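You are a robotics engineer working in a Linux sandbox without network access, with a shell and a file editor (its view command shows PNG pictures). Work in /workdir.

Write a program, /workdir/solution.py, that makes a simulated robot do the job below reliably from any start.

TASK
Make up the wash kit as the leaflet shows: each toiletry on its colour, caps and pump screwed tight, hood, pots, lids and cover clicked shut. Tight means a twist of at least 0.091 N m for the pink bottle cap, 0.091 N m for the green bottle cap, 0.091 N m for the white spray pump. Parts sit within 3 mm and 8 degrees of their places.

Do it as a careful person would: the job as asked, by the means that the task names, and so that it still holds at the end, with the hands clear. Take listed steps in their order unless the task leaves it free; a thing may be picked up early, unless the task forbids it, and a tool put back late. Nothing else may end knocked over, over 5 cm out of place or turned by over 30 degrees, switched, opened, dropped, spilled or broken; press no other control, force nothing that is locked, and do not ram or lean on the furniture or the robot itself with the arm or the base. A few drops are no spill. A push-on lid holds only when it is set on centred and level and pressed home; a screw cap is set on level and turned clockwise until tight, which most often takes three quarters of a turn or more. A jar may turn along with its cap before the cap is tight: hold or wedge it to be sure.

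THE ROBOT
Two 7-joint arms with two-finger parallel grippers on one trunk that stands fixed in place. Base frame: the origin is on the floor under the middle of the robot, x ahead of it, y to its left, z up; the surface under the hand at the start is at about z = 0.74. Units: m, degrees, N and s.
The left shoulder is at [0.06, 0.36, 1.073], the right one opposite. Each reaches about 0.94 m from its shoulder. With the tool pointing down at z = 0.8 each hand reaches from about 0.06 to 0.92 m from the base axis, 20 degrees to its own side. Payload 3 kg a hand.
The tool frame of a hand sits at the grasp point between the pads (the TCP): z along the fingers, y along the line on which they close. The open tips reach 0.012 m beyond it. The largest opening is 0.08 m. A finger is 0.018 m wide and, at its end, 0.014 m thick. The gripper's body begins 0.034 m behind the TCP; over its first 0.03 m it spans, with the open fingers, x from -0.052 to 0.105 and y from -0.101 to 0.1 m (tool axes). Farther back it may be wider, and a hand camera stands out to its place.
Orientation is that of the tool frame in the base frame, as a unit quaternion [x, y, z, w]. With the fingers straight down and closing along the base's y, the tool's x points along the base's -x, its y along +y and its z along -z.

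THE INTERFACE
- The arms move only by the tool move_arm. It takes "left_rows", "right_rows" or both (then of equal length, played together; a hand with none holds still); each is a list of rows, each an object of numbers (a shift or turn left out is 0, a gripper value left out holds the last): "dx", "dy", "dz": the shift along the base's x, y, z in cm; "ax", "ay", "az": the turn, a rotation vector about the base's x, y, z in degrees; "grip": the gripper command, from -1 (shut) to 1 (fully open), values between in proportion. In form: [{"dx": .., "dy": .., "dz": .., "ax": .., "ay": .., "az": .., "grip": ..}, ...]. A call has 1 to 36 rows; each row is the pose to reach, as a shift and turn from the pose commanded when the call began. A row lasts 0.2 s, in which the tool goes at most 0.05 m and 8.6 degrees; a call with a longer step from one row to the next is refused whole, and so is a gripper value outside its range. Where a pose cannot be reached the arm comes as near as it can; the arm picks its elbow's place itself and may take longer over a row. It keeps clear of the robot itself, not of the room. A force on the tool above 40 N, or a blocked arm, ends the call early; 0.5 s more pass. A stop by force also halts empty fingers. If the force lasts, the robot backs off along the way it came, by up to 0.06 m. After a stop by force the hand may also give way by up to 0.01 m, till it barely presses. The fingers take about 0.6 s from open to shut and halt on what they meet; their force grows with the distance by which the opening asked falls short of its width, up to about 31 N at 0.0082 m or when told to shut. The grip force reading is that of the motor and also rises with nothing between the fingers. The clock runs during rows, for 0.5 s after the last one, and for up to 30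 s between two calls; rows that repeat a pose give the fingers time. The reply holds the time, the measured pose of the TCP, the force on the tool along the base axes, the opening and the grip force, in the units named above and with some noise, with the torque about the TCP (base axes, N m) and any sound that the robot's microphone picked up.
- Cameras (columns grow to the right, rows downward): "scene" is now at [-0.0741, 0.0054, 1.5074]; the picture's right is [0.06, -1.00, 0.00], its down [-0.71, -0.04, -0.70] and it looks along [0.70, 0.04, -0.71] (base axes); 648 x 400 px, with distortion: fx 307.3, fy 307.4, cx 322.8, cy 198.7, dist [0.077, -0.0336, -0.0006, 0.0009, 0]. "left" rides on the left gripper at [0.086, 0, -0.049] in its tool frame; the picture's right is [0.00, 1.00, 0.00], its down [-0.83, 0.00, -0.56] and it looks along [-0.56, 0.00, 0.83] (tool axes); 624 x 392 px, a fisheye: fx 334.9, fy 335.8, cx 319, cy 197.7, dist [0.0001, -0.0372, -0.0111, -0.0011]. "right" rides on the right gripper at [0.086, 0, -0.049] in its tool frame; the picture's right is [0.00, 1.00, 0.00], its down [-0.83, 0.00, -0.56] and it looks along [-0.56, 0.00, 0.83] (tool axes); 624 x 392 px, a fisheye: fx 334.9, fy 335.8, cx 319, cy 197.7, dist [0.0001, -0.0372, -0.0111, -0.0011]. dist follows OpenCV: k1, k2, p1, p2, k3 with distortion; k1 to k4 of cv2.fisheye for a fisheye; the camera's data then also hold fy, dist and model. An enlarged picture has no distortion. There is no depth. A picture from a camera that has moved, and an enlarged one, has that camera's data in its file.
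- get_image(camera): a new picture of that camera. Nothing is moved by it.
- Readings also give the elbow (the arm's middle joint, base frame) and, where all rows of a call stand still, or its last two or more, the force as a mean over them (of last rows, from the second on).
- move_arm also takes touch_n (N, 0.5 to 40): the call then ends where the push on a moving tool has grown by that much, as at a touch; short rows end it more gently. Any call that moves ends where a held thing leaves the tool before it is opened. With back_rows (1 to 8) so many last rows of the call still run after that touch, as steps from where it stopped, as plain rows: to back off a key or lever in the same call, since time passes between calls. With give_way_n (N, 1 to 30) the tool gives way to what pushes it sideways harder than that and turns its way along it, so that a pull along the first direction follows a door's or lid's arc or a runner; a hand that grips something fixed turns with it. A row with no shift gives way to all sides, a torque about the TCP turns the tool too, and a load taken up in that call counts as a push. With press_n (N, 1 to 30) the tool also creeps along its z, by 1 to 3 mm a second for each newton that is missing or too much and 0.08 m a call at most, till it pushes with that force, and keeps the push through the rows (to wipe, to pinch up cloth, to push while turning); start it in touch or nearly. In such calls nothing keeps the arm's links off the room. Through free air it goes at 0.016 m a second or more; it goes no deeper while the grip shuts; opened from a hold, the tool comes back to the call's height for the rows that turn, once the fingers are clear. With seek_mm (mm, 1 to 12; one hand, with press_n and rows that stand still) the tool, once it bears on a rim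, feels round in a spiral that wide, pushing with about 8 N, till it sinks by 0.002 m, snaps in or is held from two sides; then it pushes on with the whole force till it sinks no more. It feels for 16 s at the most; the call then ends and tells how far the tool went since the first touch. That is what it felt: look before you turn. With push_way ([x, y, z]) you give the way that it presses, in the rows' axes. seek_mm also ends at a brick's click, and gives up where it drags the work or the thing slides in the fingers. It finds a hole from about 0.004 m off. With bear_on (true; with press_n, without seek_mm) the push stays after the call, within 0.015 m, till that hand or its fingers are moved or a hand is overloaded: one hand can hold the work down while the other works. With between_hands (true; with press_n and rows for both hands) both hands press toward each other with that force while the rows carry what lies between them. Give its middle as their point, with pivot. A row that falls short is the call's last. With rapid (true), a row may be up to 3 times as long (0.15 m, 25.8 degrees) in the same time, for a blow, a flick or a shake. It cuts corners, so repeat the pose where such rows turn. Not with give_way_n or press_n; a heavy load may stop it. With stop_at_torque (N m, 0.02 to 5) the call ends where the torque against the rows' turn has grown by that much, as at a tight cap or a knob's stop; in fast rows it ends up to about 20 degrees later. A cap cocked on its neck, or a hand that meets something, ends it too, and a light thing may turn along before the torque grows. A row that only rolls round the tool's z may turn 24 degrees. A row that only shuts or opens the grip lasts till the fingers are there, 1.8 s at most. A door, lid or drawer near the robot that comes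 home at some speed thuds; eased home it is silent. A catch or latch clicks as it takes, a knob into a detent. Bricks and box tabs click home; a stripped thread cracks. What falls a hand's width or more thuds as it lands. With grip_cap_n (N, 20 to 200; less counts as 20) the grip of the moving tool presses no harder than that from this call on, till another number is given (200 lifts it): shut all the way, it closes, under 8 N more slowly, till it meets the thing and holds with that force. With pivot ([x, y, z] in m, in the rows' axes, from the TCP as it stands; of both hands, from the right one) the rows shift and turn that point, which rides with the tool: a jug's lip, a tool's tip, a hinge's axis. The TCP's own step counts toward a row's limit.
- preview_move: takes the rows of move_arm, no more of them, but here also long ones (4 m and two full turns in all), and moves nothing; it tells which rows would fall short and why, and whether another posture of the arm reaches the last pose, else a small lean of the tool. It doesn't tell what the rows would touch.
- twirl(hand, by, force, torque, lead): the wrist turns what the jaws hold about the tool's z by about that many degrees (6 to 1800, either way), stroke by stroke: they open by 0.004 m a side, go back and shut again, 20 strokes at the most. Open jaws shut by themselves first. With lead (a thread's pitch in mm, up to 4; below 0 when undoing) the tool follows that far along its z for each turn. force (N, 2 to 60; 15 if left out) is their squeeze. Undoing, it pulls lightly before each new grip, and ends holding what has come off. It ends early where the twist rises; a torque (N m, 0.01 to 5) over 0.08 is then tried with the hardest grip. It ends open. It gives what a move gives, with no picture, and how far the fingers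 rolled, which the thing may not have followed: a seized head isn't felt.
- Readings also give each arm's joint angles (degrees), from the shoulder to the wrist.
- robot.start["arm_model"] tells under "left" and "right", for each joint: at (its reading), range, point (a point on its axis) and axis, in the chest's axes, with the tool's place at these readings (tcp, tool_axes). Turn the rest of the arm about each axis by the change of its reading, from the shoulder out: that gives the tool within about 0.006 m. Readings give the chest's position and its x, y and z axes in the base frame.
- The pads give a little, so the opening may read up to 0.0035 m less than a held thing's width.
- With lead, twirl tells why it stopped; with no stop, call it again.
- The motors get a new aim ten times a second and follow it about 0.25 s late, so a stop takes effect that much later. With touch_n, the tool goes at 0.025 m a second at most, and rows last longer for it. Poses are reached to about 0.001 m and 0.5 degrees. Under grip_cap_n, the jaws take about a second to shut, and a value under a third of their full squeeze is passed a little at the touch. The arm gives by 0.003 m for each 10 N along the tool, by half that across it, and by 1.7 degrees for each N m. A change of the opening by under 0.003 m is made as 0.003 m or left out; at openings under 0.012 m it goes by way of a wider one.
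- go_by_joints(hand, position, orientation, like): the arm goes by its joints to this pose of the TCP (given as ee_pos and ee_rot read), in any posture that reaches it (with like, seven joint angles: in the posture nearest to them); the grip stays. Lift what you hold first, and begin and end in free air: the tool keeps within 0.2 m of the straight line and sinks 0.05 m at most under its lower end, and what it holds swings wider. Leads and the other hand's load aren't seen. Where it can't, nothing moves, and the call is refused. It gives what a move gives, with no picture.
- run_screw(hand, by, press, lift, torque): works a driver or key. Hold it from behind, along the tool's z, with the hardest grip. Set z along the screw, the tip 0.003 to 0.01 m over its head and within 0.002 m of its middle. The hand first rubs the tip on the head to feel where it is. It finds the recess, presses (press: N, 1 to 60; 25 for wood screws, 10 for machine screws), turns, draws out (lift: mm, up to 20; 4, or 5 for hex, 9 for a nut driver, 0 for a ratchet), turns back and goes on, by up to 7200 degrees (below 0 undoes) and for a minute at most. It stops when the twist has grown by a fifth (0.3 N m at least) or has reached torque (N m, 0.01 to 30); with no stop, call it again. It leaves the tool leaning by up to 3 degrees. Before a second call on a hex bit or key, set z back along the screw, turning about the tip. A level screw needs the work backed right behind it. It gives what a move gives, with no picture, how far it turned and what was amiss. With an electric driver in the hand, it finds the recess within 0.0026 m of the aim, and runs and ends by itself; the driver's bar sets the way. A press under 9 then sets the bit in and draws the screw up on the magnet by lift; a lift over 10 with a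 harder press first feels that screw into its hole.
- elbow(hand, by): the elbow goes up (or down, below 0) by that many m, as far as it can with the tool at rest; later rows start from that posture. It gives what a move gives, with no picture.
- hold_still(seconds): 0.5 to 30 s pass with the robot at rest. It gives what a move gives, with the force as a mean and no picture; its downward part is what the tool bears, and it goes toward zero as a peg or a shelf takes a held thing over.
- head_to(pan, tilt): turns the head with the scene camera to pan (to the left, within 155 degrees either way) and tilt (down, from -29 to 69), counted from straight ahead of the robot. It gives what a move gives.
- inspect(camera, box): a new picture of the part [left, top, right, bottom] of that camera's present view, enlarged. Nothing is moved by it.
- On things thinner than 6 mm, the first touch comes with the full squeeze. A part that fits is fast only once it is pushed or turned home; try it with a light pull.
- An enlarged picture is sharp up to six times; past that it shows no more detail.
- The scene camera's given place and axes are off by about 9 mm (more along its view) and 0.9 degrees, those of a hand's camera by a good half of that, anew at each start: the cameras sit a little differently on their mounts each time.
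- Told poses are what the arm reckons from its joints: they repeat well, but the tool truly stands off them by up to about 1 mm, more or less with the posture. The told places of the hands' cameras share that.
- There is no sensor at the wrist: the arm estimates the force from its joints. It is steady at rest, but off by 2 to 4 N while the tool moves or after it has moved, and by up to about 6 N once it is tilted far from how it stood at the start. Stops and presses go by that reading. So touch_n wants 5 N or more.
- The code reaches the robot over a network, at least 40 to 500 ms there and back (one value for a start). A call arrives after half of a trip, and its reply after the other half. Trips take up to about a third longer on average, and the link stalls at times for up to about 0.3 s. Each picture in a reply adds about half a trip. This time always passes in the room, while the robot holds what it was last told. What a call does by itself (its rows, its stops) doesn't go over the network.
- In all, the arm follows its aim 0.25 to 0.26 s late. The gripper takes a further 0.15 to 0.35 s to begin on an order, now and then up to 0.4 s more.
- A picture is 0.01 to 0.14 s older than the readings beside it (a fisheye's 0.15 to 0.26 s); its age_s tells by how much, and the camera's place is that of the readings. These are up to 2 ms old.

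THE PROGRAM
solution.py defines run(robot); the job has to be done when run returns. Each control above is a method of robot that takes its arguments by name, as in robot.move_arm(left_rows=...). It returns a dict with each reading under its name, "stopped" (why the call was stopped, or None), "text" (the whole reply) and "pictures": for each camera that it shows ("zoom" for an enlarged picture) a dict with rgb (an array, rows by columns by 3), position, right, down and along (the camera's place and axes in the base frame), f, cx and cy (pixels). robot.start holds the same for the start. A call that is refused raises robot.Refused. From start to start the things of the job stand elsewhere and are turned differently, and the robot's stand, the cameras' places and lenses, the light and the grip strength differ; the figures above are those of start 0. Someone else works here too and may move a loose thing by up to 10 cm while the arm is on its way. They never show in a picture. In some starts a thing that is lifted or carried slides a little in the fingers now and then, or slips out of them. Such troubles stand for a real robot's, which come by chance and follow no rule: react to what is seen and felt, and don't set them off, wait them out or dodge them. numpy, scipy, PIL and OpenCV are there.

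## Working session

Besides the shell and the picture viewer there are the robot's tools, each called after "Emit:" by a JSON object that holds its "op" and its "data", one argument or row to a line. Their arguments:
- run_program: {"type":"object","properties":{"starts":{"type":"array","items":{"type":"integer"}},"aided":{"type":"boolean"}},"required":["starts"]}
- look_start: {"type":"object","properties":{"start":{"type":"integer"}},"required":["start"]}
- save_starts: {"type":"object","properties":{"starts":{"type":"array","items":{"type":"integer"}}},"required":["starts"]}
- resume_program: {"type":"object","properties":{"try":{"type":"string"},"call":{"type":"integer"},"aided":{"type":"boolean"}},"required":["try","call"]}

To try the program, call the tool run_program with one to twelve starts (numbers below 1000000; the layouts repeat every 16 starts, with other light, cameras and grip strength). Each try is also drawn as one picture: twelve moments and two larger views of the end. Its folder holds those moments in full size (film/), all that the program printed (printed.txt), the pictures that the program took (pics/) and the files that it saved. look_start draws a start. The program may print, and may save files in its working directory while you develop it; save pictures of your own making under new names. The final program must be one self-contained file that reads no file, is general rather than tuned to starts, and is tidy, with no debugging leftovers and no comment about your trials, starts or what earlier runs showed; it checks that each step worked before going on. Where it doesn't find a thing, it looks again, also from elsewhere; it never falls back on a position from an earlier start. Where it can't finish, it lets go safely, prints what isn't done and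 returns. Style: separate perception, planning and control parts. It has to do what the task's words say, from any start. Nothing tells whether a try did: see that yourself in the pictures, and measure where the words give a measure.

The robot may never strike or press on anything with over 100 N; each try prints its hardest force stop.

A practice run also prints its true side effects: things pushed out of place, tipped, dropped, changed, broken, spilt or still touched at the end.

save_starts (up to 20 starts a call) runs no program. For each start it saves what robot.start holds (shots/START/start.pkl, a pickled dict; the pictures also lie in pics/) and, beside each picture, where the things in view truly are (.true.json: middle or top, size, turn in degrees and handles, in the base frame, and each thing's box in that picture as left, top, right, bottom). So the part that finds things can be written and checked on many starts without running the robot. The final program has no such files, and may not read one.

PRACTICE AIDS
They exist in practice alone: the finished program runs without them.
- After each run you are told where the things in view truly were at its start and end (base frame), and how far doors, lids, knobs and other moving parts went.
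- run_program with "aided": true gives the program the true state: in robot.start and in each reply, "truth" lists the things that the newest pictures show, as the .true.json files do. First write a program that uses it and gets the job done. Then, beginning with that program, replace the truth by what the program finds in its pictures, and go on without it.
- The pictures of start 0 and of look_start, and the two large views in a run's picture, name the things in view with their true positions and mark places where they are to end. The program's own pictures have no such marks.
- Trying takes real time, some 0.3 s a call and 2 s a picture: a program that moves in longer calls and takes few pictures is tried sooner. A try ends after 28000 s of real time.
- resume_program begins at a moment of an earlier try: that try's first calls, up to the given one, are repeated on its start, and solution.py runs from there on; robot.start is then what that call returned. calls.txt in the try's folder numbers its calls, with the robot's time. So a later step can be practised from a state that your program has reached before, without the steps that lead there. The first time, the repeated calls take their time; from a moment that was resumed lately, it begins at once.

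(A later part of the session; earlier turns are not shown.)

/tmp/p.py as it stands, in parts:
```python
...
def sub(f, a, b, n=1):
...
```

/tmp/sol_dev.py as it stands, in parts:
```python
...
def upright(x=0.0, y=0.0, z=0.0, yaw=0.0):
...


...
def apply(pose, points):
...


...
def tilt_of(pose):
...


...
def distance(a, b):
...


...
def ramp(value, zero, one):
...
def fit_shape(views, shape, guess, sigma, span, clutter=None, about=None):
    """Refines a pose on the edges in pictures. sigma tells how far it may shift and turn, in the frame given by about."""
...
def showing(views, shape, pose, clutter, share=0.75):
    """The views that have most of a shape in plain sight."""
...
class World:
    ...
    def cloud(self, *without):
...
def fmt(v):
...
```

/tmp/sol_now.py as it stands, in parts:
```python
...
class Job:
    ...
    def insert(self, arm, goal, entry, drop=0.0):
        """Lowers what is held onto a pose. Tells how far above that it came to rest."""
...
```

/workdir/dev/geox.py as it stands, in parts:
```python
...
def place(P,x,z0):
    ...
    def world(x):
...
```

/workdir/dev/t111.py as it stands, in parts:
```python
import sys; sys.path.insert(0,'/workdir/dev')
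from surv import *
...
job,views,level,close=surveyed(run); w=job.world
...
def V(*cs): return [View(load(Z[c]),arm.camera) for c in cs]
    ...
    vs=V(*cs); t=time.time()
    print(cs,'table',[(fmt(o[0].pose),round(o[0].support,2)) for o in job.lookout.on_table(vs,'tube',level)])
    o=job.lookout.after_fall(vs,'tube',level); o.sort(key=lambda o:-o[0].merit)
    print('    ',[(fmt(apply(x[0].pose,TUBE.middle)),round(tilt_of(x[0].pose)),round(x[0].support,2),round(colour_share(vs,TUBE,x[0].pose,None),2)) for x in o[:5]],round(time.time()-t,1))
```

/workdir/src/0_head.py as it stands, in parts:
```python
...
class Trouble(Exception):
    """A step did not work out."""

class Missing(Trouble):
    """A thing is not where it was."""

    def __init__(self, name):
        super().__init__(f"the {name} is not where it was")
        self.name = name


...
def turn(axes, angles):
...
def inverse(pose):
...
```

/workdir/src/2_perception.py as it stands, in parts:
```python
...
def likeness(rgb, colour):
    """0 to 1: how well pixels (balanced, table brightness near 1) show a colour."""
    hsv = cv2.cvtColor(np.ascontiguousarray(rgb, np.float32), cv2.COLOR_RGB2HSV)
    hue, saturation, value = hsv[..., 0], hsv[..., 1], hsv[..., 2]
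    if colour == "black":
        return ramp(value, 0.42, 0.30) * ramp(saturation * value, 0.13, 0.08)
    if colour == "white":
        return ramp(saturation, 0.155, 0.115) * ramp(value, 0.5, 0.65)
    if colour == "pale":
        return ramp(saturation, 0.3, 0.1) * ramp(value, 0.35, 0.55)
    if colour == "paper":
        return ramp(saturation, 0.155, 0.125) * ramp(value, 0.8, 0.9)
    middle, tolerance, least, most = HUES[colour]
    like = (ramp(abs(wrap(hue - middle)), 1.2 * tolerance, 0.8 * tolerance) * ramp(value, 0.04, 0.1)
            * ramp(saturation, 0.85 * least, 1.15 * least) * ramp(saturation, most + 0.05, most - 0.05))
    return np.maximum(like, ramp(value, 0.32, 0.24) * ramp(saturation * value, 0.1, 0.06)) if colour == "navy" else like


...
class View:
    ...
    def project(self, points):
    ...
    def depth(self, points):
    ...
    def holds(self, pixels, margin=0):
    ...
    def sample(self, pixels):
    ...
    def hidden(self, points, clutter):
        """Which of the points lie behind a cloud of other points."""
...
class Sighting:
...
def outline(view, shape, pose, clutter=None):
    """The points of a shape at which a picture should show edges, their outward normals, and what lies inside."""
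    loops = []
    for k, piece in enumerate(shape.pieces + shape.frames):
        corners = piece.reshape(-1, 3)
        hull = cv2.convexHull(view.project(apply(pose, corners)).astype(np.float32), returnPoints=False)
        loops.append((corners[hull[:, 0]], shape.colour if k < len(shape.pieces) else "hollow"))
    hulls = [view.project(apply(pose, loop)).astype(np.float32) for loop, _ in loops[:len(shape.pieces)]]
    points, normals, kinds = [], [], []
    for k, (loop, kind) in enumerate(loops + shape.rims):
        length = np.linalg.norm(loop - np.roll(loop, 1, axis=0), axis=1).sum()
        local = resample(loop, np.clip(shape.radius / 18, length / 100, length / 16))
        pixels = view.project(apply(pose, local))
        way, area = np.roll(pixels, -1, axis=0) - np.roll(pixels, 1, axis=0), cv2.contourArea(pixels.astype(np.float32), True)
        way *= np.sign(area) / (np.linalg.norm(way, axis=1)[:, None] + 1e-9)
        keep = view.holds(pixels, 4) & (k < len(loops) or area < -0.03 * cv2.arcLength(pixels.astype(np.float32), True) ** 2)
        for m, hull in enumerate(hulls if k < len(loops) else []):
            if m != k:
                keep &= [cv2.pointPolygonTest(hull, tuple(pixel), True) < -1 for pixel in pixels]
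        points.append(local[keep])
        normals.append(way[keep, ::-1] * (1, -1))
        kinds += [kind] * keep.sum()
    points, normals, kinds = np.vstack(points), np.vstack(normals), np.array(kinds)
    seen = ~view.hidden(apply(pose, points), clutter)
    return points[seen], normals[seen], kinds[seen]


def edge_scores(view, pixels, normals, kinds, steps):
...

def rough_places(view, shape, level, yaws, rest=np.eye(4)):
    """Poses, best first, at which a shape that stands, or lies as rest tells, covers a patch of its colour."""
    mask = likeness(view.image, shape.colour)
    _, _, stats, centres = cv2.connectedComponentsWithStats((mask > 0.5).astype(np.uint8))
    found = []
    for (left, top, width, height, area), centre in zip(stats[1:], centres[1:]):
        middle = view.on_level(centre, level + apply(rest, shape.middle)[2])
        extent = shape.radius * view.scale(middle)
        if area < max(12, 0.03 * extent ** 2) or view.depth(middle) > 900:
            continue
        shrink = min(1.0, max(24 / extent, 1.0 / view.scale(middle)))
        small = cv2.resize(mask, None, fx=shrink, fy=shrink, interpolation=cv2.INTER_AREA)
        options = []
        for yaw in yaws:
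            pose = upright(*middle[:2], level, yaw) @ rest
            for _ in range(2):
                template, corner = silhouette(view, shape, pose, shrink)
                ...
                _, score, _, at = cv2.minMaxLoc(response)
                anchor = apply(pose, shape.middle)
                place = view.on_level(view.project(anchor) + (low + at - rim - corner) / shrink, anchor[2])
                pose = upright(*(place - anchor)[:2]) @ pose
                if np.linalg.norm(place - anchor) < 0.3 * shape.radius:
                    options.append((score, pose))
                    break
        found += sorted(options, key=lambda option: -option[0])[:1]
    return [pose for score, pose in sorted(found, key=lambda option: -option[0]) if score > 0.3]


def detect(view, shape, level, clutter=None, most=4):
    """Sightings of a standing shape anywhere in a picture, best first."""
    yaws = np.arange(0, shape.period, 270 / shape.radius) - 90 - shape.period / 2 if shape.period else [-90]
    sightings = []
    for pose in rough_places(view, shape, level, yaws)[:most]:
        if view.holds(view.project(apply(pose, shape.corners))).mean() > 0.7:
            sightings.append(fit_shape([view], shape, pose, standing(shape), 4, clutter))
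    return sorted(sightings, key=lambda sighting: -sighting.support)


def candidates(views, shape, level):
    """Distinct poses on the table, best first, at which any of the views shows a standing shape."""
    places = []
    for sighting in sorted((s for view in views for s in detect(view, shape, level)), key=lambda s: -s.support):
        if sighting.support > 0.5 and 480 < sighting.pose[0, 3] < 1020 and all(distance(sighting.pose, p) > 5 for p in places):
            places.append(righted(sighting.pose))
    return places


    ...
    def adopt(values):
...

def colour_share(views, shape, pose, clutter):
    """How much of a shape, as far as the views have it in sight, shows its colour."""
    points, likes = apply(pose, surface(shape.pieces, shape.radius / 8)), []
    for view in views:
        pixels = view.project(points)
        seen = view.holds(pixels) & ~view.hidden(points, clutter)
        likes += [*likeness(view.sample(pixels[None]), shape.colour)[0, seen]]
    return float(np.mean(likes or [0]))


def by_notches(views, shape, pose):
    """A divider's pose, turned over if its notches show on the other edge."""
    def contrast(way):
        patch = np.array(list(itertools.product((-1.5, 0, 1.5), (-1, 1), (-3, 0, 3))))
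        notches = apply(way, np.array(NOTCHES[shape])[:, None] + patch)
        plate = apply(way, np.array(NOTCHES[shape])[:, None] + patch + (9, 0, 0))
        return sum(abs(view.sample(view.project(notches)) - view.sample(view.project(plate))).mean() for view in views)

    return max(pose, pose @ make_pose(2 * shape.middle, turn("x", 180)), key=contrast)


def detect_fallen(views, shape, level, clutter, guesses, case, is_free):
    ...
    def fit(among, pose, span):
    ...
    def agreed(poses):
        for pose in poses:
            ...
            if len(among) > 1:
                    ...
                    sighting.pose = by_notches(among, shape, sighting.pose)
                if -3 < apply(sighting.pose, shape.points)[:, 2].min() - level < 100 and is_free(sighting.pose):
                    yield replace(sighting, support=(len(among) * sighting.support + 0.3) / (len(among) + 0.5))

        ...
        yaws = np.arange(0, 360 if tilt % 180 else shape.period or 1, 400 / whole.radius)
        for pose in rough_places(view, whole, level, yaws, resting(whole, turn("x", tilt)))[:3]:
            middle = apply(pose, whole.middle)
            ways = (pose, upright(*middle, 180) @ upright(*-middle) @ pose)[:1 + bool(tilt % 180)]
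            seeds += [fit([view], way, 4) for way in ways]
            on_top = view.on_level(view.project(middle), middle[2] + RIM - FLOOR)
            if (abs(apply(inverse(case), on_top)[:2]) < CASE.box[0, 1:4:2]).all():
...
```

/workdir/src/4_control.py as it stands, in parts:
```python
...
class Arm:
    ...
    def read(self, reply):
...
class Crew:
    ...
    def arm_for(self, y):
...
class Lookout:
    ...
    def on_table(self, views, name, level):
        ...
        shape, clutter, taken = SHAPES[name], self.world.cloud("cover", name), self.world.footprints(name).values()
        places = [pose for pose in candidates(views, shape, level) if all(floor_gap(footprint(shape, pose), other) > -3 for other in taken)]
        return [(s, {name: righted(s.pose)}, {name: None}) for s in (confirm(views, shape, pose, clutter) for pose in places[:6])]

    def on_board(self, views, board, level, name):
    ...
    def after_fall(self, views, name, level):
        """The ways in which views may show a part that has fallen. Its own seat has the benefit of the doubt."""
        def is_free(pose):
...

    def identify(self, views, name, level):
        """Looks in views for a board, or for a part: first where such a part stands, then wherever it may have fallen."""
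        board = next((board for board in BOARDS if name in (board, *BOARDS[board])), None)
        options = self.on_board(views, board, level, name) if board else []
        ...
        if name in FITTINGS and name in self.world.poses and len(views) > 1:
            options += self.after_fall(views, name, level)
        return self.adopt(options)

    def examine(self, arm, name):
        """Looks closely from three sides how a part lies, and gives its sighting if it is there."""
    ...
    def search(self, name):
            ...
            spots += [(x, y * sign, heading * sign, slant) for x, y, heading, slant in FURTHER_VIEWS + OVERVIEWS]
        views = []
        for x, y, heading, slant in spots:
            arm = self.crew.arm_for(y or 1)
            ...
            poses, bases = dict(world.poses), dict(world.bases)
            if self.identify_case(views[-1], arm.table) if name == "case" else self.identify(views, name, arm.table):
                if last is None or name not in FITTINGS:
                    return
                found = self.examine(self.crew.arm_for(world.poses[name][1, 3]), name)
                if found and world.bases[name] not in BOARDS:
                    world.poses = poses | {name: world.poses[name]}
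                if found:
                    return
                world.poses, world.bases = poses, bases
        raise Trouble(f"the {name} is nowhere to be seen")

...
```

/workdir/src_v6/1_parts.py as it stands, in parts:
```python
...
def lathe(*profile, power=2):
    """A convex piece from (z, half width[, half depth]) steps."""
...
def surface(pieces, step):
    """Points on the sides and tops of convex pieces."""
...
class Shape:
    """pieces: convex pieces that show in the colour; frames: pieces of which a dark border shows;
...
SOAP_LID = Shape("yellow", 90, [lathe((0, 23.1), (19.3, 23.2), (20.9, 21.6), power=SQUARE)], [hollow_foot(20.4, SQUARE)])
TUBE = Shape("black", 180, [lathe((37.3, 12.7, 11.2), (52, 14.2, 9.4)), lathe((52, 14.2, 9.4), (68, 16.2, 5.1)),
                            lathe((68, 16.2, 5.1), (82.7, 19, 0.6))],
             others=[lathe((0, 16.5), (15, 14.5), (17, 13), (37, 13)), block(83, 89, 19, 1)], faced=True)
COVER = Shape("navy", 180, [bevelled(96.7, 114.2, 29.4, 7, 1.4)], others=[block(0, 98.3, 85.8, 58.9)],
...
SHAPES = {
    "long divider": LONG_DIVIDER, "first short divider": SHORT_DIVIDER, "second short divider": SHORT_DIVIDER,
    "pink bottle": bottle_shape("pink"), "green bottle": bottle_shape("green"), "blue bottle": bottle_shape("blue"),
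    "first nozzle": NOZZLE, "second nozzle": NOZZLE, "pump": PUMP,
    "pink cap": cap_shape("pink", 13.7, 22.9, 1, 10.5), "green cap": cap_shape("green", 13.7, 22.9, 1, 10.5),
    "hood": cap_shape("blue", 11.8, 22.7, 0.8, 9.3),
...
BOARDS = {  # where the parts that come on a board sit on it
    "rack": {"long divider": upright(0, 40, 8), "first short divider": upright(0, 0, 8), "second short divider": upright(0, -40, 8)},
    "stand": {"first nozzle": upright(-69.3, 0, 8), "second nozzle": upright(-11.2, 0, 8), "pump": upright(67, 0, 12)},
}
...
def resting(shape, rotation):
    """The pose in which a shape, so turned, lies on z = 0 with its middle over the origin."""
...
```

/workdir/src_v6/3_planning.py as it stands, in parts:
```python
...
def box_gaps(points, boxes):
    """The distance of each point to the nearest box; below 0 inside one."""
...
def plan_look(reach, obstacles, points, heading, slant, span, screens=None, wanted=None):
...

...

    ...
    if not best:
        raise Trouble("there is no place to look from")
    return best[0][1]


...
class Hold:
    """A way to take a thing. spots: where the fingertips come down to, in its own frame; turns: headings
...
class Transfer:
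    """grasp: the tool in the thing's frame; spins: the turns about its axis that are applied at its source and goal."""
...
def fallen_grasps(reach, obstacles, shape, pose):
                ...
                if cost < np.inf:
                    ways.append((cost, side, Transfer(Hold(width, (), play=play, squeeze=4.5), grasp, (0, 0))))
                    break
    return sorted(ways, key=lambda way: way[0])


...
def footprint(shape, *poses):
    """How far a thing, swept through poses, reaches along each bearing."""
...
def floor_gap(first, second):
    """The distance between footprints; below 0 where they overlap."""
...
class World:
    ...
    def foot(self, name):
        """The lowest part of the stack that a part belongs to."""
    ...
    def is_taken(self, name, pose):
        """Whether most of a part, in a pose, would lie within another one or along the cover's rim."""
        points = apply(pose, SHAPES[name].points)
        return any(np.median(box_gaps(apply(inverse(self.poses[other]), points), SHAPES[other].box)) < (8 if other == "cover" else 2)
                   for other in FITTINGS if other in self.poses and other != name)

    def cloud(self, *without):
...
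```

View /tmp/m.png

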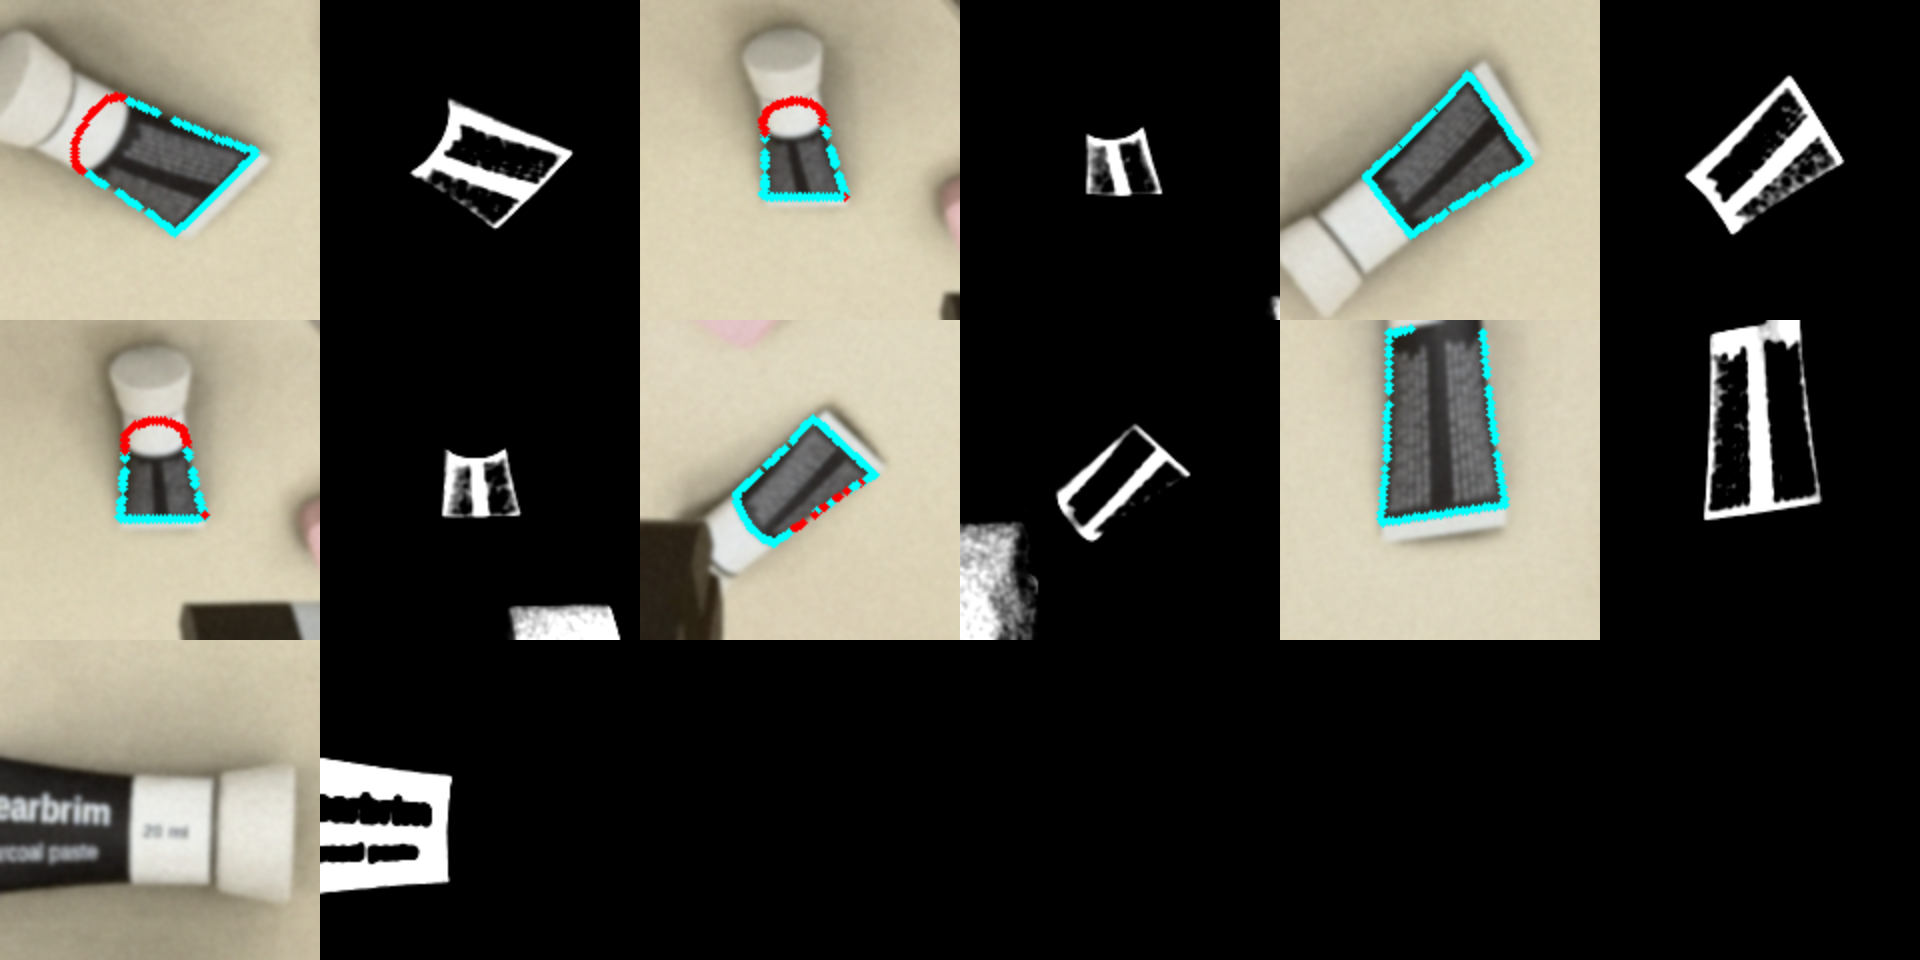

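```bash
cd /workdir; cat > /tmp/e3.py <<'E'
import sys; sys.path.insert(0,'/workdir/dev')
from p import sub
K='/workdir/src/1_parts.py'; P='/workdir/src/2_perception.py'; L='/workdir/src/3_planning.py'; C='/workdir/src/4_control.py'
# tube: print, own cap
sub(P,'''        return ramp(value, 0.42, 0.30) * ramp(saturation * value, 0.13, 0.08)
''','''        return ramp(value, 0.42, 0.30) * ramp(saturation * value, 0.13, 0.08)
    if colour == "print":
        return ramp(value, 0.62, 0.52) * ramp(saturation * value, 0.08, 0.05)
''')
sub(P,'''    mask = likeness(view.image, shape.colour)
    _, _, stats''','''    mask = likeness(view.image, shape.colour)
    if shape is TUBE:
        mask = np.maximum(mask, likeness(view.image, "print"))
    _, _, stats''')
sub(P,'''        if area < max(12, 0.03 * extent ** 2) or view.depth(middle) > 900:''','''        if area < max(12, 0.03 * extent ** 2) or view.depth(middle) > 900 or middle[0] < 470:''')
sub(P,'''    return [pose for score, pose in sorted(found, key=lambda option: -option[0]) if score > 0.3]
''','''    places = []
    for score, pose in sorted(found, key=lambda option: -option[0]):
        if score > 0.3 and all(distance(pose, place) > 0.3 * shape.radius for place in places) and is_capped([view], shape, pose):
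            places.append(pose)
    return places
''')
sub(P,'''def rough_places(''','''def colour_share(views, shape, pose, clutter=None):
    """How much of a shape, as far as the views have it in sight, shows its colour."""
    points, likes = apply(pose, surface(shape.pieces, shape.radius / 8)), []
    for view in views:
        pixels = view.project(points)
        seen = view.holds(pixels) & ~view.hidden(points, clutter)
        likes += [*likeness(view.sample(pixels[None]), shape.colour)[0, seen]]
    return float(np.mean(likes or [0]))


def rough_places(''')
s=open(P).read(); a=s.index('def colour_share(views, shape, pose, clutter):'); b=s.index('def by_notches('); open(P,'w').write(s[:a]+s[b:])
sub(P,''' and is_capped([view], shape, pose)''','')
sub(P,'''    seen = ~view.hidden(apply(pose, points), clutter)
''','''    seen = ~view.hidden(apply(pose, points), clutter)
    if shape is TUBE:
        seen &= ~view.hidden(apply(pose, points), apply(pose, TUBE_CAP.points))
''')
sub(K,'''TUBE = Shape(''','''TUBE_CAP = Shape("white", 0, [lathe((0, 16.5), (15, 14.5), (17, 13), (37, 13))], step=2)
TUBE = Shape(''')
sub(K,'''others=[lathe((0, 16.5), (15, 14.5), (17, 13), (37, 13)), block''','''others=[*TUBE_CAP.pieces, block''')
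E
python3 /tmp/e3.py; sed -i 's/round(colour_share(vs,TUBE,x\[0\].pose,None),2)/round(colour_share(vs,TUBE_CAP,x[0].pose,w.cloud("tube","cover")),2)/; s/round(o\[0\].support,2)) for o in job.lookout.on_table/round(o[0].support,2),round(colour_share(vs,TUBE_CAP,o[0].pose,apply(o[0].pose,surface(TUBE.pieces,2))),2)) for o in job.lookout.on_table/' dev/t111.py; python3 dev/t111.py | grep -v seated
```

```text
(739, 741) table [('(573.4 388.5 739.5 y-77.5)', 0.52, 0.05), ('(576.8 249.1 739.5 y-38.5)', 0.39, 0.31)]
     [('[604.9 257.9 746.5]', 99, 0.89, 0.84), ('[604.9 258.0 746.6]', 99, 0.88, 0.84), ('[603.4 261.0 763.9]', 118, 0.52, 0.0), ('[732.8 280.0 766.0]', 98, 0.49, 0.22), ('[651.7 33.5 824.5]', 20, 0.49, 0.0)] 2.7
(739, 741, 743) table [('(592.4 260.5 739.5 y-125.6)', 0.47, 0.07), ('(492.7 -26.6 739.6 y-133.6)', 0.4, 0.49), ('(573.4 388.5 739.5 y-77.5)', 0.52, 0.03), ('(576.8 249.1 739.5 y-38.5)', 0.32, 0.22)]
     [('[651.7 33.5 824.5]', 20, 0.49, 0.0), ('[733.5 280.2 765.3]', 97, 0.39, 0.19), ('[586.6 262.3 813.2]', 9, 0.39, 0.09), ('[692.1 73.8 834.1]', 32, 0.36, 0.17), ('[496.8 -17.0 811.1]', 29, 0.36, 0.32)] 4.3
(741, 743, 745) table [('(931.1 -8.2 739.5 y177.2)', 0.69, 0.0), ('(702.5 -90.2 739.5 y-145.9)', 0.0, 0.19), ('(592.4 260.5 739.5 y-125.6)', 0.41, 0.06), ('(621.1 263.6 739.5 y-81.9)', 0.28, 0.2), ('(492.7 -26.6 739.6 y-133.6)', 0.4, 0.49), ('(573.4 388.5 739.5 y-77.5)', 0.52, 0.03)]
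     [('[604.0 257.7 747.1]', 98, 0.93, 0.8), ('[604.0 257.7 747.1]', 98, 0.93, 0.8), ('[604.0 257.7 747.2]', 98, 0.93, 0.8), ('[643.7 -53.4 766.8]', 92, 0.68, 0.13), ('[635.5 -54.9 765.2]', 104, 0.64, 0.18)] 5.4
(743, 745, 755) table [('(931.1 -8.2 739.5 y177.2)', 0.69, 0.0), ('(702.5 -90.2 739.5 y-145.9)', 0.0, 0.21), ('(592.4 260.5 739.5 y-125.6)', 0.35, 0.06), ('(621.1 263.6 739.5 y-81.9)', 0.31, 0.2), ('(492.7 -26.6 739.6 y-133.6)', 0.4, 0.77)]
     [('[604.1 257.6 747.0]', 98, 0.93, 0.8), ('[604.1 257.6 747.0]', 98, 0.92, 0.8), ('[604.1 257.6 747.0]', 98, 0.92, 0.8), ('[645.1 -58.9 761.4]', 87, 0.7, 0.26), ('[642.7 -58.5 761.7]', 88, 0.68, 0.2)] 5.7
(745, 755, 765) table [('(931.1 -8.2 739.5 y177.2)', 0.69, 0.0), ('(702.5 -90.2 739.5 y-145.9)', 0.0, 0.21), ('(621.1 263.6 739.5 y-81.9)', 0.3, 0.18), ('(761.6 307.8 739.6 y168.5)', 0.38, 0.0), ('(542.1 230.2 739.5 y-132.5)', 0.38, 0.03)]
     [('[603.9 257.5 747.0]', 97, 0.88, 0.66), ('[603.9 257.5 747.0]', 97, 0.88, 0.66), ('[603.9 257.5 747.0]', 97, 0.88, 0.66), ('[603.9 257.5 747.0]', 97, 0.88, 0.66), ('[645.1 -58.9 761.4]', 87, 0.7, 0.26)] 5.2
(755, 765, 775) table [('(617.6 264.0 739.5 y-75.7)', 0.33, 0.23), ('(761.6 307.8 739.6 y168.5)', 0.38, 0.0), ('(542.1 230.2 739.5 y-132.5)', 0.38, 0.04), ('(803.3 627.1 739.5 y-67.2)', 0.58, 0.0), ('(1006.0 461.5 739.5 y-8.2)', 0.54, 0.04)]
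     [('[544.6 232.8 805.4]', 29, 0.46, 0.03), ('[753.0 310.9 808.2]', 43, 0.37, 0.01), ('[790.5 254.8 753.0]', 103, 0.28, 0.12)] 3.3
(765, 775, 777) table [('(617.6 264.0 739.5 y-75.7)', 0.41, 0.26), ('(761.6 307.8 739.6 y168.5)', 0.27, 0.0), ('(542.1 230.2 739.5 y-132.5)', 0.64, 0.07), ('(803.3 627.1 739.5 y-67.2)', 0.58, 0.0), ('(1006.0 461.5 739.5 y-8.2)', 0.33, 0.02)]
     [('[603.4 257.0 746.5]', 98, 0.87, 0.36), ('[603.5 257.0 746.5]', 98, 0.87, 0.36), ('[603.4 257.0 746.5]', 98, 0.87, 0.36), ('[752.7 311.2 808.4]', 44, 0.29, 0.01)] 2.3
(779, 781, 783) table []
     [('[603.6 258.4 747.8]', 98, 0.89, 0.68), ('[603.6 258.4 747.8]', 98, 0.89, 0.68), ('[603.6 258.4 747.8]', 98, 0.89, 0.68)] 1.1
(748, 750, 752) table []
     [] 0.3
```

```bash
cd /workdir; cat > /tmp/e4.py <<'E'
import sys; sys.path.insert(0,'/workdir/dev')
from p import sub
K='/workdir/src/1_parts.py'; P='/workdir/src/2_perception.py'; L='/workdir/src/3_planning.py'; C='/workdir/src/4_control.py'
sub(P,'''    return float(np.mean(likes or [0]))

''','''    return (sum(likes) + 3) / (len(likes) + 3)


def is_plausible(views, shape, pose, clutter):
    """Much that is dark looks like the tube, so its white cap has to show too."""
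    def screens():
        return np.vstack([apply(pose, surface(TUBE.pieces, 2))] + ([] if clutter is None else [clutter]))

    return shape is not TUBE or colour_share(views, TUBE_CAP, pose, screens()) > 0.3

''')
sub(P,'''def colour_share(views, shape, pose, clutter=None):''','''def colour_share(views, shape, pose, clutter):''')
sub(P,'''    return sorted(sightings, key=lambda sighting: -sighting.support)
''','''    return sorted((s for s in sightings if is_plausible([view], shape, s.pose, clutter)), key=lambda sighting: -sighting.support)
''')
sub(P,'''def detect(view, shape, level, clutter=None, most=4):''','''def detect(view, shape, level, clutter=None, most=5):''')
sub(P,'''resting(whole, turn("x", tilt)))[:3]:''','''resting(whole, turn("x", tilt)))[:5]:''')
sub(P,'''            seeds += [fit([view], way, 4) for way in ways]
''','''            seeds += [fit([view], way, 4) for way in ways if is_plausible([view], shape, way, clutter)]
''')
sub(P,'''                if -3 < apply(sighting.pose, shape.points)[:, 2].min() - level < 100 and is_free(sighting.pose):
''','''                lowest = apply(sighting.pose, shape.points)[:, 2].min() - level
                if -3 < lowest < 100 and is_free(sighting.pose) and is_plausible(among, shape, sighting.pose, clutter):
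''')
# leaflet
sub(L,'''        """Whether most of a part, in a pose, would lie within another one or along the cover's rim."""
        points = apply(pose, SHAPES[name].points)
        return any(np.median(box_gaps(apply(inverse(self.poses[other]), points), SHAPES[other].box)) < (8 if other == "cover" else 2)
                   for other in FITTINGS if other in self.poses and other != name)
''','''        """Whether most of a part, in a pose, would lie within another one, along the cover's rim or behind the leaflet's foot."""
        points = apply(pose, SHAPES[name].points)
        x, y, _ = points.mean(axis=0)
        return self.scenery[abs(self.scenery[:, 1] - y) < 15, 0].min(initial=np.inf) < x or any(
            np.median(box_gaps(apply(inverse(self.poses[other]), points), SHAPES[other].box)) < (8 if other == "cover" else 2)
            for other in FITTINGS if other in self.poses and other != name)
''')
sub(C,'''        places = [pose for pose in candidates(views, shape, level) if all(floor_gap(footprint(shape, pose), other) > -3 for other in taken)]
''','''        places = [pose for pose in candidates(views, shape, level)
                  if all(floor_gap(footprint(shape, pose), other) > -3 for other in taken) and not self.world.is_taken(name, pose)]
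''')
# refuted places
sub(C,'''    def identify(self, views, name, level):
        """Looks in views for a board, or for a part: first where such a part stands, then wherever it may have fallen."""
''','''    def identify(self, views, name, level, refuted=()):
        """Looks in views for a board, or for a part: first where such a part stands, then wherever it may have fallen."""
''')
sub(C,'''            options += self.after_fall(views, name, level)
        return self.adopt(options)
''','''            options += self.after_fall(views, name, level)
        return self.adopt([option for option in options if all(distance(option[1][name], pose) > 12 for pose in refuted)])
''')
sub(C,'''        views = []
        for x, y, heading, slant in spots:''','''        views, refuted = [], []
        for x, y, heading, slant in spots:''')
sub(C,'''else self.identify(views, name, arm.table):
                if last is None or name not in FITTINGS:
                    return
                found = self.examine(self.crew.arm_for(world.poses[name][1, 3]), name)
                if found and world.bases[name] not in BOARDS:
                    world.poses = poses | {name: world.poses[name]}
                if found:
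                    return
                world.poses, world.bases = poses, bases
''','''else self.identify(views, name, arm.table, refuted):
                if last is None or name not in FITTINGS:
                    return
                refuted.append(world.poses[name])
                with suppress(NoViewpoint):
                    if self.examine(self.crew.arm_for(world.poses[name][1, 3]), name):
                        if world.bases[name] not in BOARDS:
                            world.poses = poses | {name: world.poses[name]}
                        return
                world.poses, world.bases = poses, bases
''')
sub(L,'''raise Trouble("there is no place to look from")''','''raise NoViewpoint("there is no place to look from")''')
sub('/workdir/src/0_head.py','''class Missing(Trouble):''','''class NoViewpoint(Trouble):
    """No camera can get to see a place."""


class Missing(Trouble):''')
# release
sub(L,'''                    ways.append((cost, side, Transfer(Hold(width, (), play=play, squeeze=4.5), grasp, (0, 0))))
''','''                    widest = np.ptp(apply(inverse(grasp), shape.points)[:, 1])
                    ways.append((cost, side, Transfer(Hold(width, (), play=play, squeeze=4.5, release=widest + 8 - width), grasp, (0, 0))))
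''')
E
python3 /tmp/e4.py;  python3 dev/t111.py | grep -v seated | cut -c1-200; (python3 dev/surv.py runs/055_start10[0-7] runs/056_start111 > /tmp/a.txt 2>&1 &  python3 dev/surv.py runs/055_start10[89] runs/055_start11* runs/050_start* > /tmp/b.txt 2>&1; wait); cat /tmp/a.txt /tmp/b.txt | cut -c4-200
```

```text
(739, 741) table [('(576.8 249.1 739.5 y-38.5)', 0.39, np.float32(0.31))]
     [('[604.9 257.9 746.5]', 99, 0.89, np.float32(0.84)), ('[604.9 258.0 746.6]', 99, 0.88, np.float32(0.84))] 2.9
(739, 741, 743) table [('(492.7 -26.6 739.6 y-133.6)', 0.4, np.float32(0.49)), ('(576.8 249.1 739.5 y-38.5)', 0.32, np.float32(0.23))]
     [('[584.9 387.4 754.0]', 92, 0.5, np.float32(0.51)), ('[672.9 66.7 831.4]', 6, 0.47, np.float32(0.26)), ('[689.0 45.0 799.0]', 12, 0.46, np.float32(0.22)), ('[688.5 45.9 799.6]', 14, 0.46, np.flo
(741, 743, 745) table [('(621.1 263.6 739.5 y-81.9)', 0.28, np.float32(0.2)), ('(492.7 -26.6 739.6 y-133.6)', 0.4, np.float32(0.49))]
     [('[604.0 257.7 747.1]', 98, 0.93, np.float32(0.8)), ('[604.0 257.7 747.1]', 98, 0.93, np.float32(0.8)), ('[604.0 257.7 747.2]', 98, 0.93, np.float32(0.8)), ('[660.0 -45.3 755.9]', 117, 0.64, np.
(743, 745, 755) table [('(621.1 263.6 739.5 y-81.9)', 0.31, np.float32(0.2)), ('(492.7 -26.6 739.6 y-133.6)', 0.4, np.float32(0.77))]
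     [('[604.1 257.6 747.0]', 98, 0.93, np.float32(0.8)), ('[604.1 257.6 747.0]', 98, 0.92, np.float32(0.8)), ('[604.1 257.6 747.0]', 98, 0.92, np.float32(0.8)), ('[645.1 -49.6 771.2]', 89, 0.58, np.f
(745, 755, 765) table [('(621.1 263.6 739.5 y-81.9)', 0.3, np.float32(0.18))]
     [('[603.9 257.5 747.0]', 97, 0.88, np.float32(0.66)), ('[603.9 257.5 747.0]', 97, 0.88, np.float32(0.66)), ('[603.9 257.5 747.0]', 97, 0.88, np.float32(0.66)), ('[645.1 -49.6 771.2]', 89, 0.58, n
(755, 765, 775) table [('(617.6 264.0 739.5 y-75.7)', 0.33, np.float32(0.24))]
     [] 2.4
(765, 775, 777) table [('(617.6 264.0 739.5 y-75.7)', 0.41, np.float32(0.27))]
     [('[603.5 257.0 746.5]', 98, 0.87, np.float32(0.37))] 1.4
(779, 781, 783) table []
     [('[603.6 258.4 747.8]', 98, 0.89, np.float32(0.68)), ('[603.6 258.4 747.8]', 98, 0.89, np.float32(0.68)), ('[603.6 258.4 747.8]', 98, 0.89, np.float32(0.68))] 0.9
(748, 750, 752) table []
     [] 0.3
_start100 cover 91/40 pinkB 85 greenB 85 blueB 83 rack 91/67 stand 90/49 tube 86/65 orangepot 94 purplepot 92/58 potlid 87 soapholder 92/59 soaplid 96 soap 92 pinkcap 94/20 greencap 96/0 hood 92/43
_start101 cover 91 pinkB 87 greenB 87 blueB 77 rack 85/71 stand 89/40 tube 86/63 orangepot 96 purplepot 92/67 potlid 87 soapholder 92/56 soaplid 96 soap 87 pinkcap 92 greencap 96/12 hood 92/38 [0.9
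_start102 cover 92/36 pinkB 88 greenB 87 blueB 81 rack 85/65 stand 90/43 tube 87/62 orangepot 94 purplepot 92/59 potlid 87 soapholder 92/56 soaplid 91 soap 87 pinkcap 92/20 greencap 96/20 hood 92/4
_start103 cover 92/41 pinkB 87 greenB 86 blueB 81 rack 84/37 stand 90/42 tube 87/58 orangepot 94 purplepot 92/63 potlid 87 soapholder 92/69 soaplid 92 soap 87 pinkcap 92/9 greencap 94/20 hood 87/51
_start104 cover 91 pinkB 84 greenB 86 blueB 76 rack 86/67 stand 90/44 tube 85 orangepot 94 purplepot 87/65 potlid 87 soapholder 92/61 soaplid 89/28 soap 94 pinkcap 94 greencap 94/9 hood 86/43 [0.95
_start105 cover 89 pinkB 85 greenB 85 blueB 80/36 rack 90/66 stand 90/46 tube 87/61 orangepot 94 purplepot 92/57 potlid 92 soapholder 92/58 soaplid 96/12 soap 87 pinkcap 96 greencap 94 hood 92/38 [
_start106 cover 92/55 pinkB 85 greenB 86 blueB 79 rack 91/68 stand 88/44 tube 87/0 orangepot 94 purplepot 94/59 potlid 87 soapholder 92/55 soaplid 96/12 soap 87 pinkcap 94 greencap 94/15 hood 92/44
_start107 cover 92 pinkB 84 greenB 84 blueB 80 rack 86/66 stand 89/60 tube 85 orangepot 94 purplepot 91/60 potlid 87 soapholder 92/57 soaplid 96 soap 87 pinkcap 92 greencap 94 hood 86/28 [0.99 1.  
_start111 cover 92/55 pinkB 84 greenB 86 blueB 80 rack 77/58 stand 85/49 tube 82/39 orangepot 94 purplepot 91/59 potlid 87 soapholder 87/58 soaplid 96 soap 87 pinkcap 96/9 greencap 92/23 hood 91/27
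_start108 cover 92 pinkB 85 greenB 86 blueB 86 rack 88/65 stand 89/45 tube 86/56 orangepot 94 purplepot 87/58 potlid 87 soapholder 92/62 soaplid 96 soap 94 pinkcap 92 greencap 94/15 hood 92/37 [0.9
_start109 cover 90/45 pinkB 84 greenB 86 blueB 81 rack 91/68 stand 90/46 tube 84/56 orangepot 94 purplepot 92/62 potlid 87 soapholder 92/54 soaplid 96 soap 87 pinkcap 92 greencap 94/20 hood 82/40 [
_start110 cover 84/49 pinkB 85 greenB 86 blueB 82 rack 90/67 stand 90/62 tube 87/57 orangepot 94 purplepot 88/59 potlid 87 soapholder 94/56 soaplid 94 soap 87 pinkcap 92/20 greencap 94/14 hood 91/3
_start111 cover 91/56 pinkB 84 greenB 86 blueB 80 rack 76/58 stand 86/49 tube 82/39 orangepot 94 purplepot 91/59 potlid 87 soapholder 87/60 soaplid 96 soap 87 pinkcap 94/9 greencap 92/12 hood 90/27
_start69 cover 92 pinkB 86 greenB 86 blueB 77 rack 84/65 stand 90/40 tube 87/65 orangepot 94 purplepot 91/65 potlid 92 soapholder 92/54 soaplid 93 soap 87 pinkcap 92 greencap 96/12 hood 92/38 [1.03
_start70 cover 92 pinkB 88 greenB 87 blueB 79 rack 82/61 stand 87/41 tube 87 orangepot 94 purplepot 92/61 potlid 87 soapholder 92/55 soaplid 89 soap 87 pinkcap 92/20 greencap 96/14 hood 92/39 [0.98
_start71 cover 92/36 pinkB 87 greenB 85 blueB 81 rack 78/59 stand 90/41 tube 87/65 orangepot 94 purplepot 90/59 potlid 87 soapholder 92/65 soaplid 92 soap 87 pinkcap 92/9 greencap 94/12 hood 78/46 
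_start72 cover 92 pinkB 85 greenB 86 blueB 76 rack 89/66 stand 90/40 tube 82/33 orangepot 94 purplepot 83/60 potlid 87 soapholder 92/61 soaplid 88 soap 96 pinkcap 94 greencap 94/9 hood 87/38 [0.94 
_start73 cover 88/41 pinkB 84 greenB 85 blueB 81 rack 89/66 stand 88/46 tube 86/38 orangepot 94 purplepot 92/63 potlid 87 soapholder 92/59 soaplid 96 soap 87 pinkcap 96 greencap 94 hood 92/39 [1.01
```

```bash
cd /workdir; cat > /tmp/t5.py <<'E'
import sys; sys.path.insert(0,'/workdir/dev')
from t111 import *
true=max(job.lookout.after_fall(V(779,781,783),'tube',level),key=lambda o:o[0].merit)[0].pose
clutter=w.cloud('cover','tube')
for cs in ((739,741,743),(755,765,775)):
  vs=V(*cs); seeds=[]
  for c,v in zip(cs,vs):
    for tilt in (0,98):
      for k,pose in enumerate(rough_places(v,TUBE,level,np.arange(0,360 if tilt else 180,400/TUBE.radius),resting(TUBE,turn('x',tilt)))):
        m=apply(pose,TUBE.middle)
        for way in (pose, upright(*m, 180) @ upright(*-m) @ pose)[:1+bool(tilt)]:
            if is_plausible([v],TUBE,way,clutter):
                s=fit_shape([v],TUBE,way,(12,12,12,10,10,8),4,clutter); seeds.append((round(s.support,2),c,tilt,k,fmt(apply(s.pose,TUBE.middle)),round(tilt_of(s.pose))))
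  for s in sorted(seeds)[::-1][:16]: print(s)
  s=fit_shape(vs,TUBE,true,(12,12,12,10,10,8),8,clutter); print('from truth',s.support,fmt(apply(s.pose,TUBE.middle)), len(showing(vs,TUBE,true,clutter,.55)), apply(s.pose,TUBE.points)[:,2].min()-level)
E
python3 /tmp/t5.py
```

```text
#0     seated 0.00 (658.6 -37.1 743.5 y-96.6)
(1.0, 743, 98, 0, '[605.5 257.7 742.7]', 101)
(1.0, 739, 98, 0, '[738.8 281.6 759.0]', 94)
(0.99, 739, 98, 1, '[605.4 258.7 746.6]', 101)
(0.95, 741, 0, 2, '[617.4 -35.5 824.6]', 13)
(0.93, 741, 98, 0, '[602.3 254.4 751.7]', 98)
(0.87, 743, 0, 5, '[620.8 -6.2 808.4]', 17)
(0.84, 743, 98, 6, '[650.3 -42.5 751.1]', 98)
(0.8, 741, 98, 3, '[584.9 387.9 753.5]', 95)
(0.8, 741, 98, 2, '[642.4 -57.9 746.5]', 115)
(0.75, 743, 0, 2, '[496.0 -24.3 803.2]', 16)
(0.74, 743, 0, 3, '[685.4 50.6 806.9]', 9)
(0.72, 741, 98, 1, '[645.2 -62.0 745.8]', 91)
(0.72, 741, 98, 1, '[640.9 -57.0 748.9]', 110)
(0.63, 741, 98, 5, '[650.9 -50.6 748.7]', 101)
(0.56, 739, 0, 0, '[580.4 250.4 797.2]', 7)
(0.53, 741, 98, 6, '[653.5 -45.3 746.0]', 98)
from truth 0.9737148880958557 [604.5 257.5 746.2] 3 -3.579346236899596
(0.94, 755, 98, 0, '[603.3 254.6 750.4]', 97)
(0.86, 765, 98, 0, '[603.5 256.0 745.0]', 98)
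(0.8, 755, 98, 2, '[623.5 348.2 751.1]', 94)
(0.66, 775, 0, 0, '[618.3 264.0 807.9]', 2)
(0.66, 765, 98, 2, '[787.1 258.7 754.1]', 89)
(0.65, 755, 0, 2, '[629.4 -41.1 804.6]', 1)
(0.64, 755, 98, 4, '[652.8 -41.9 753.2]', 110)
(0.57, 775, 98, 0, '[601.5 254.9 747.2]', 100)
(0.53, 775, 98, 2, '[837.3 714.1 744.5]', 95)
(0.49, 755, 0, 0, '[589.5 225.3 797.3]', 5)
(0.45, 775, 98, 1, '[1075.0 513.4 751.0]', 93)
(0.26, 755, 98, 3, '[865.8 232.2 752.2]', 94)
from truth 0.9279860258102417 [603.8 256.9 746.4] 3 -3.391050141775395
```

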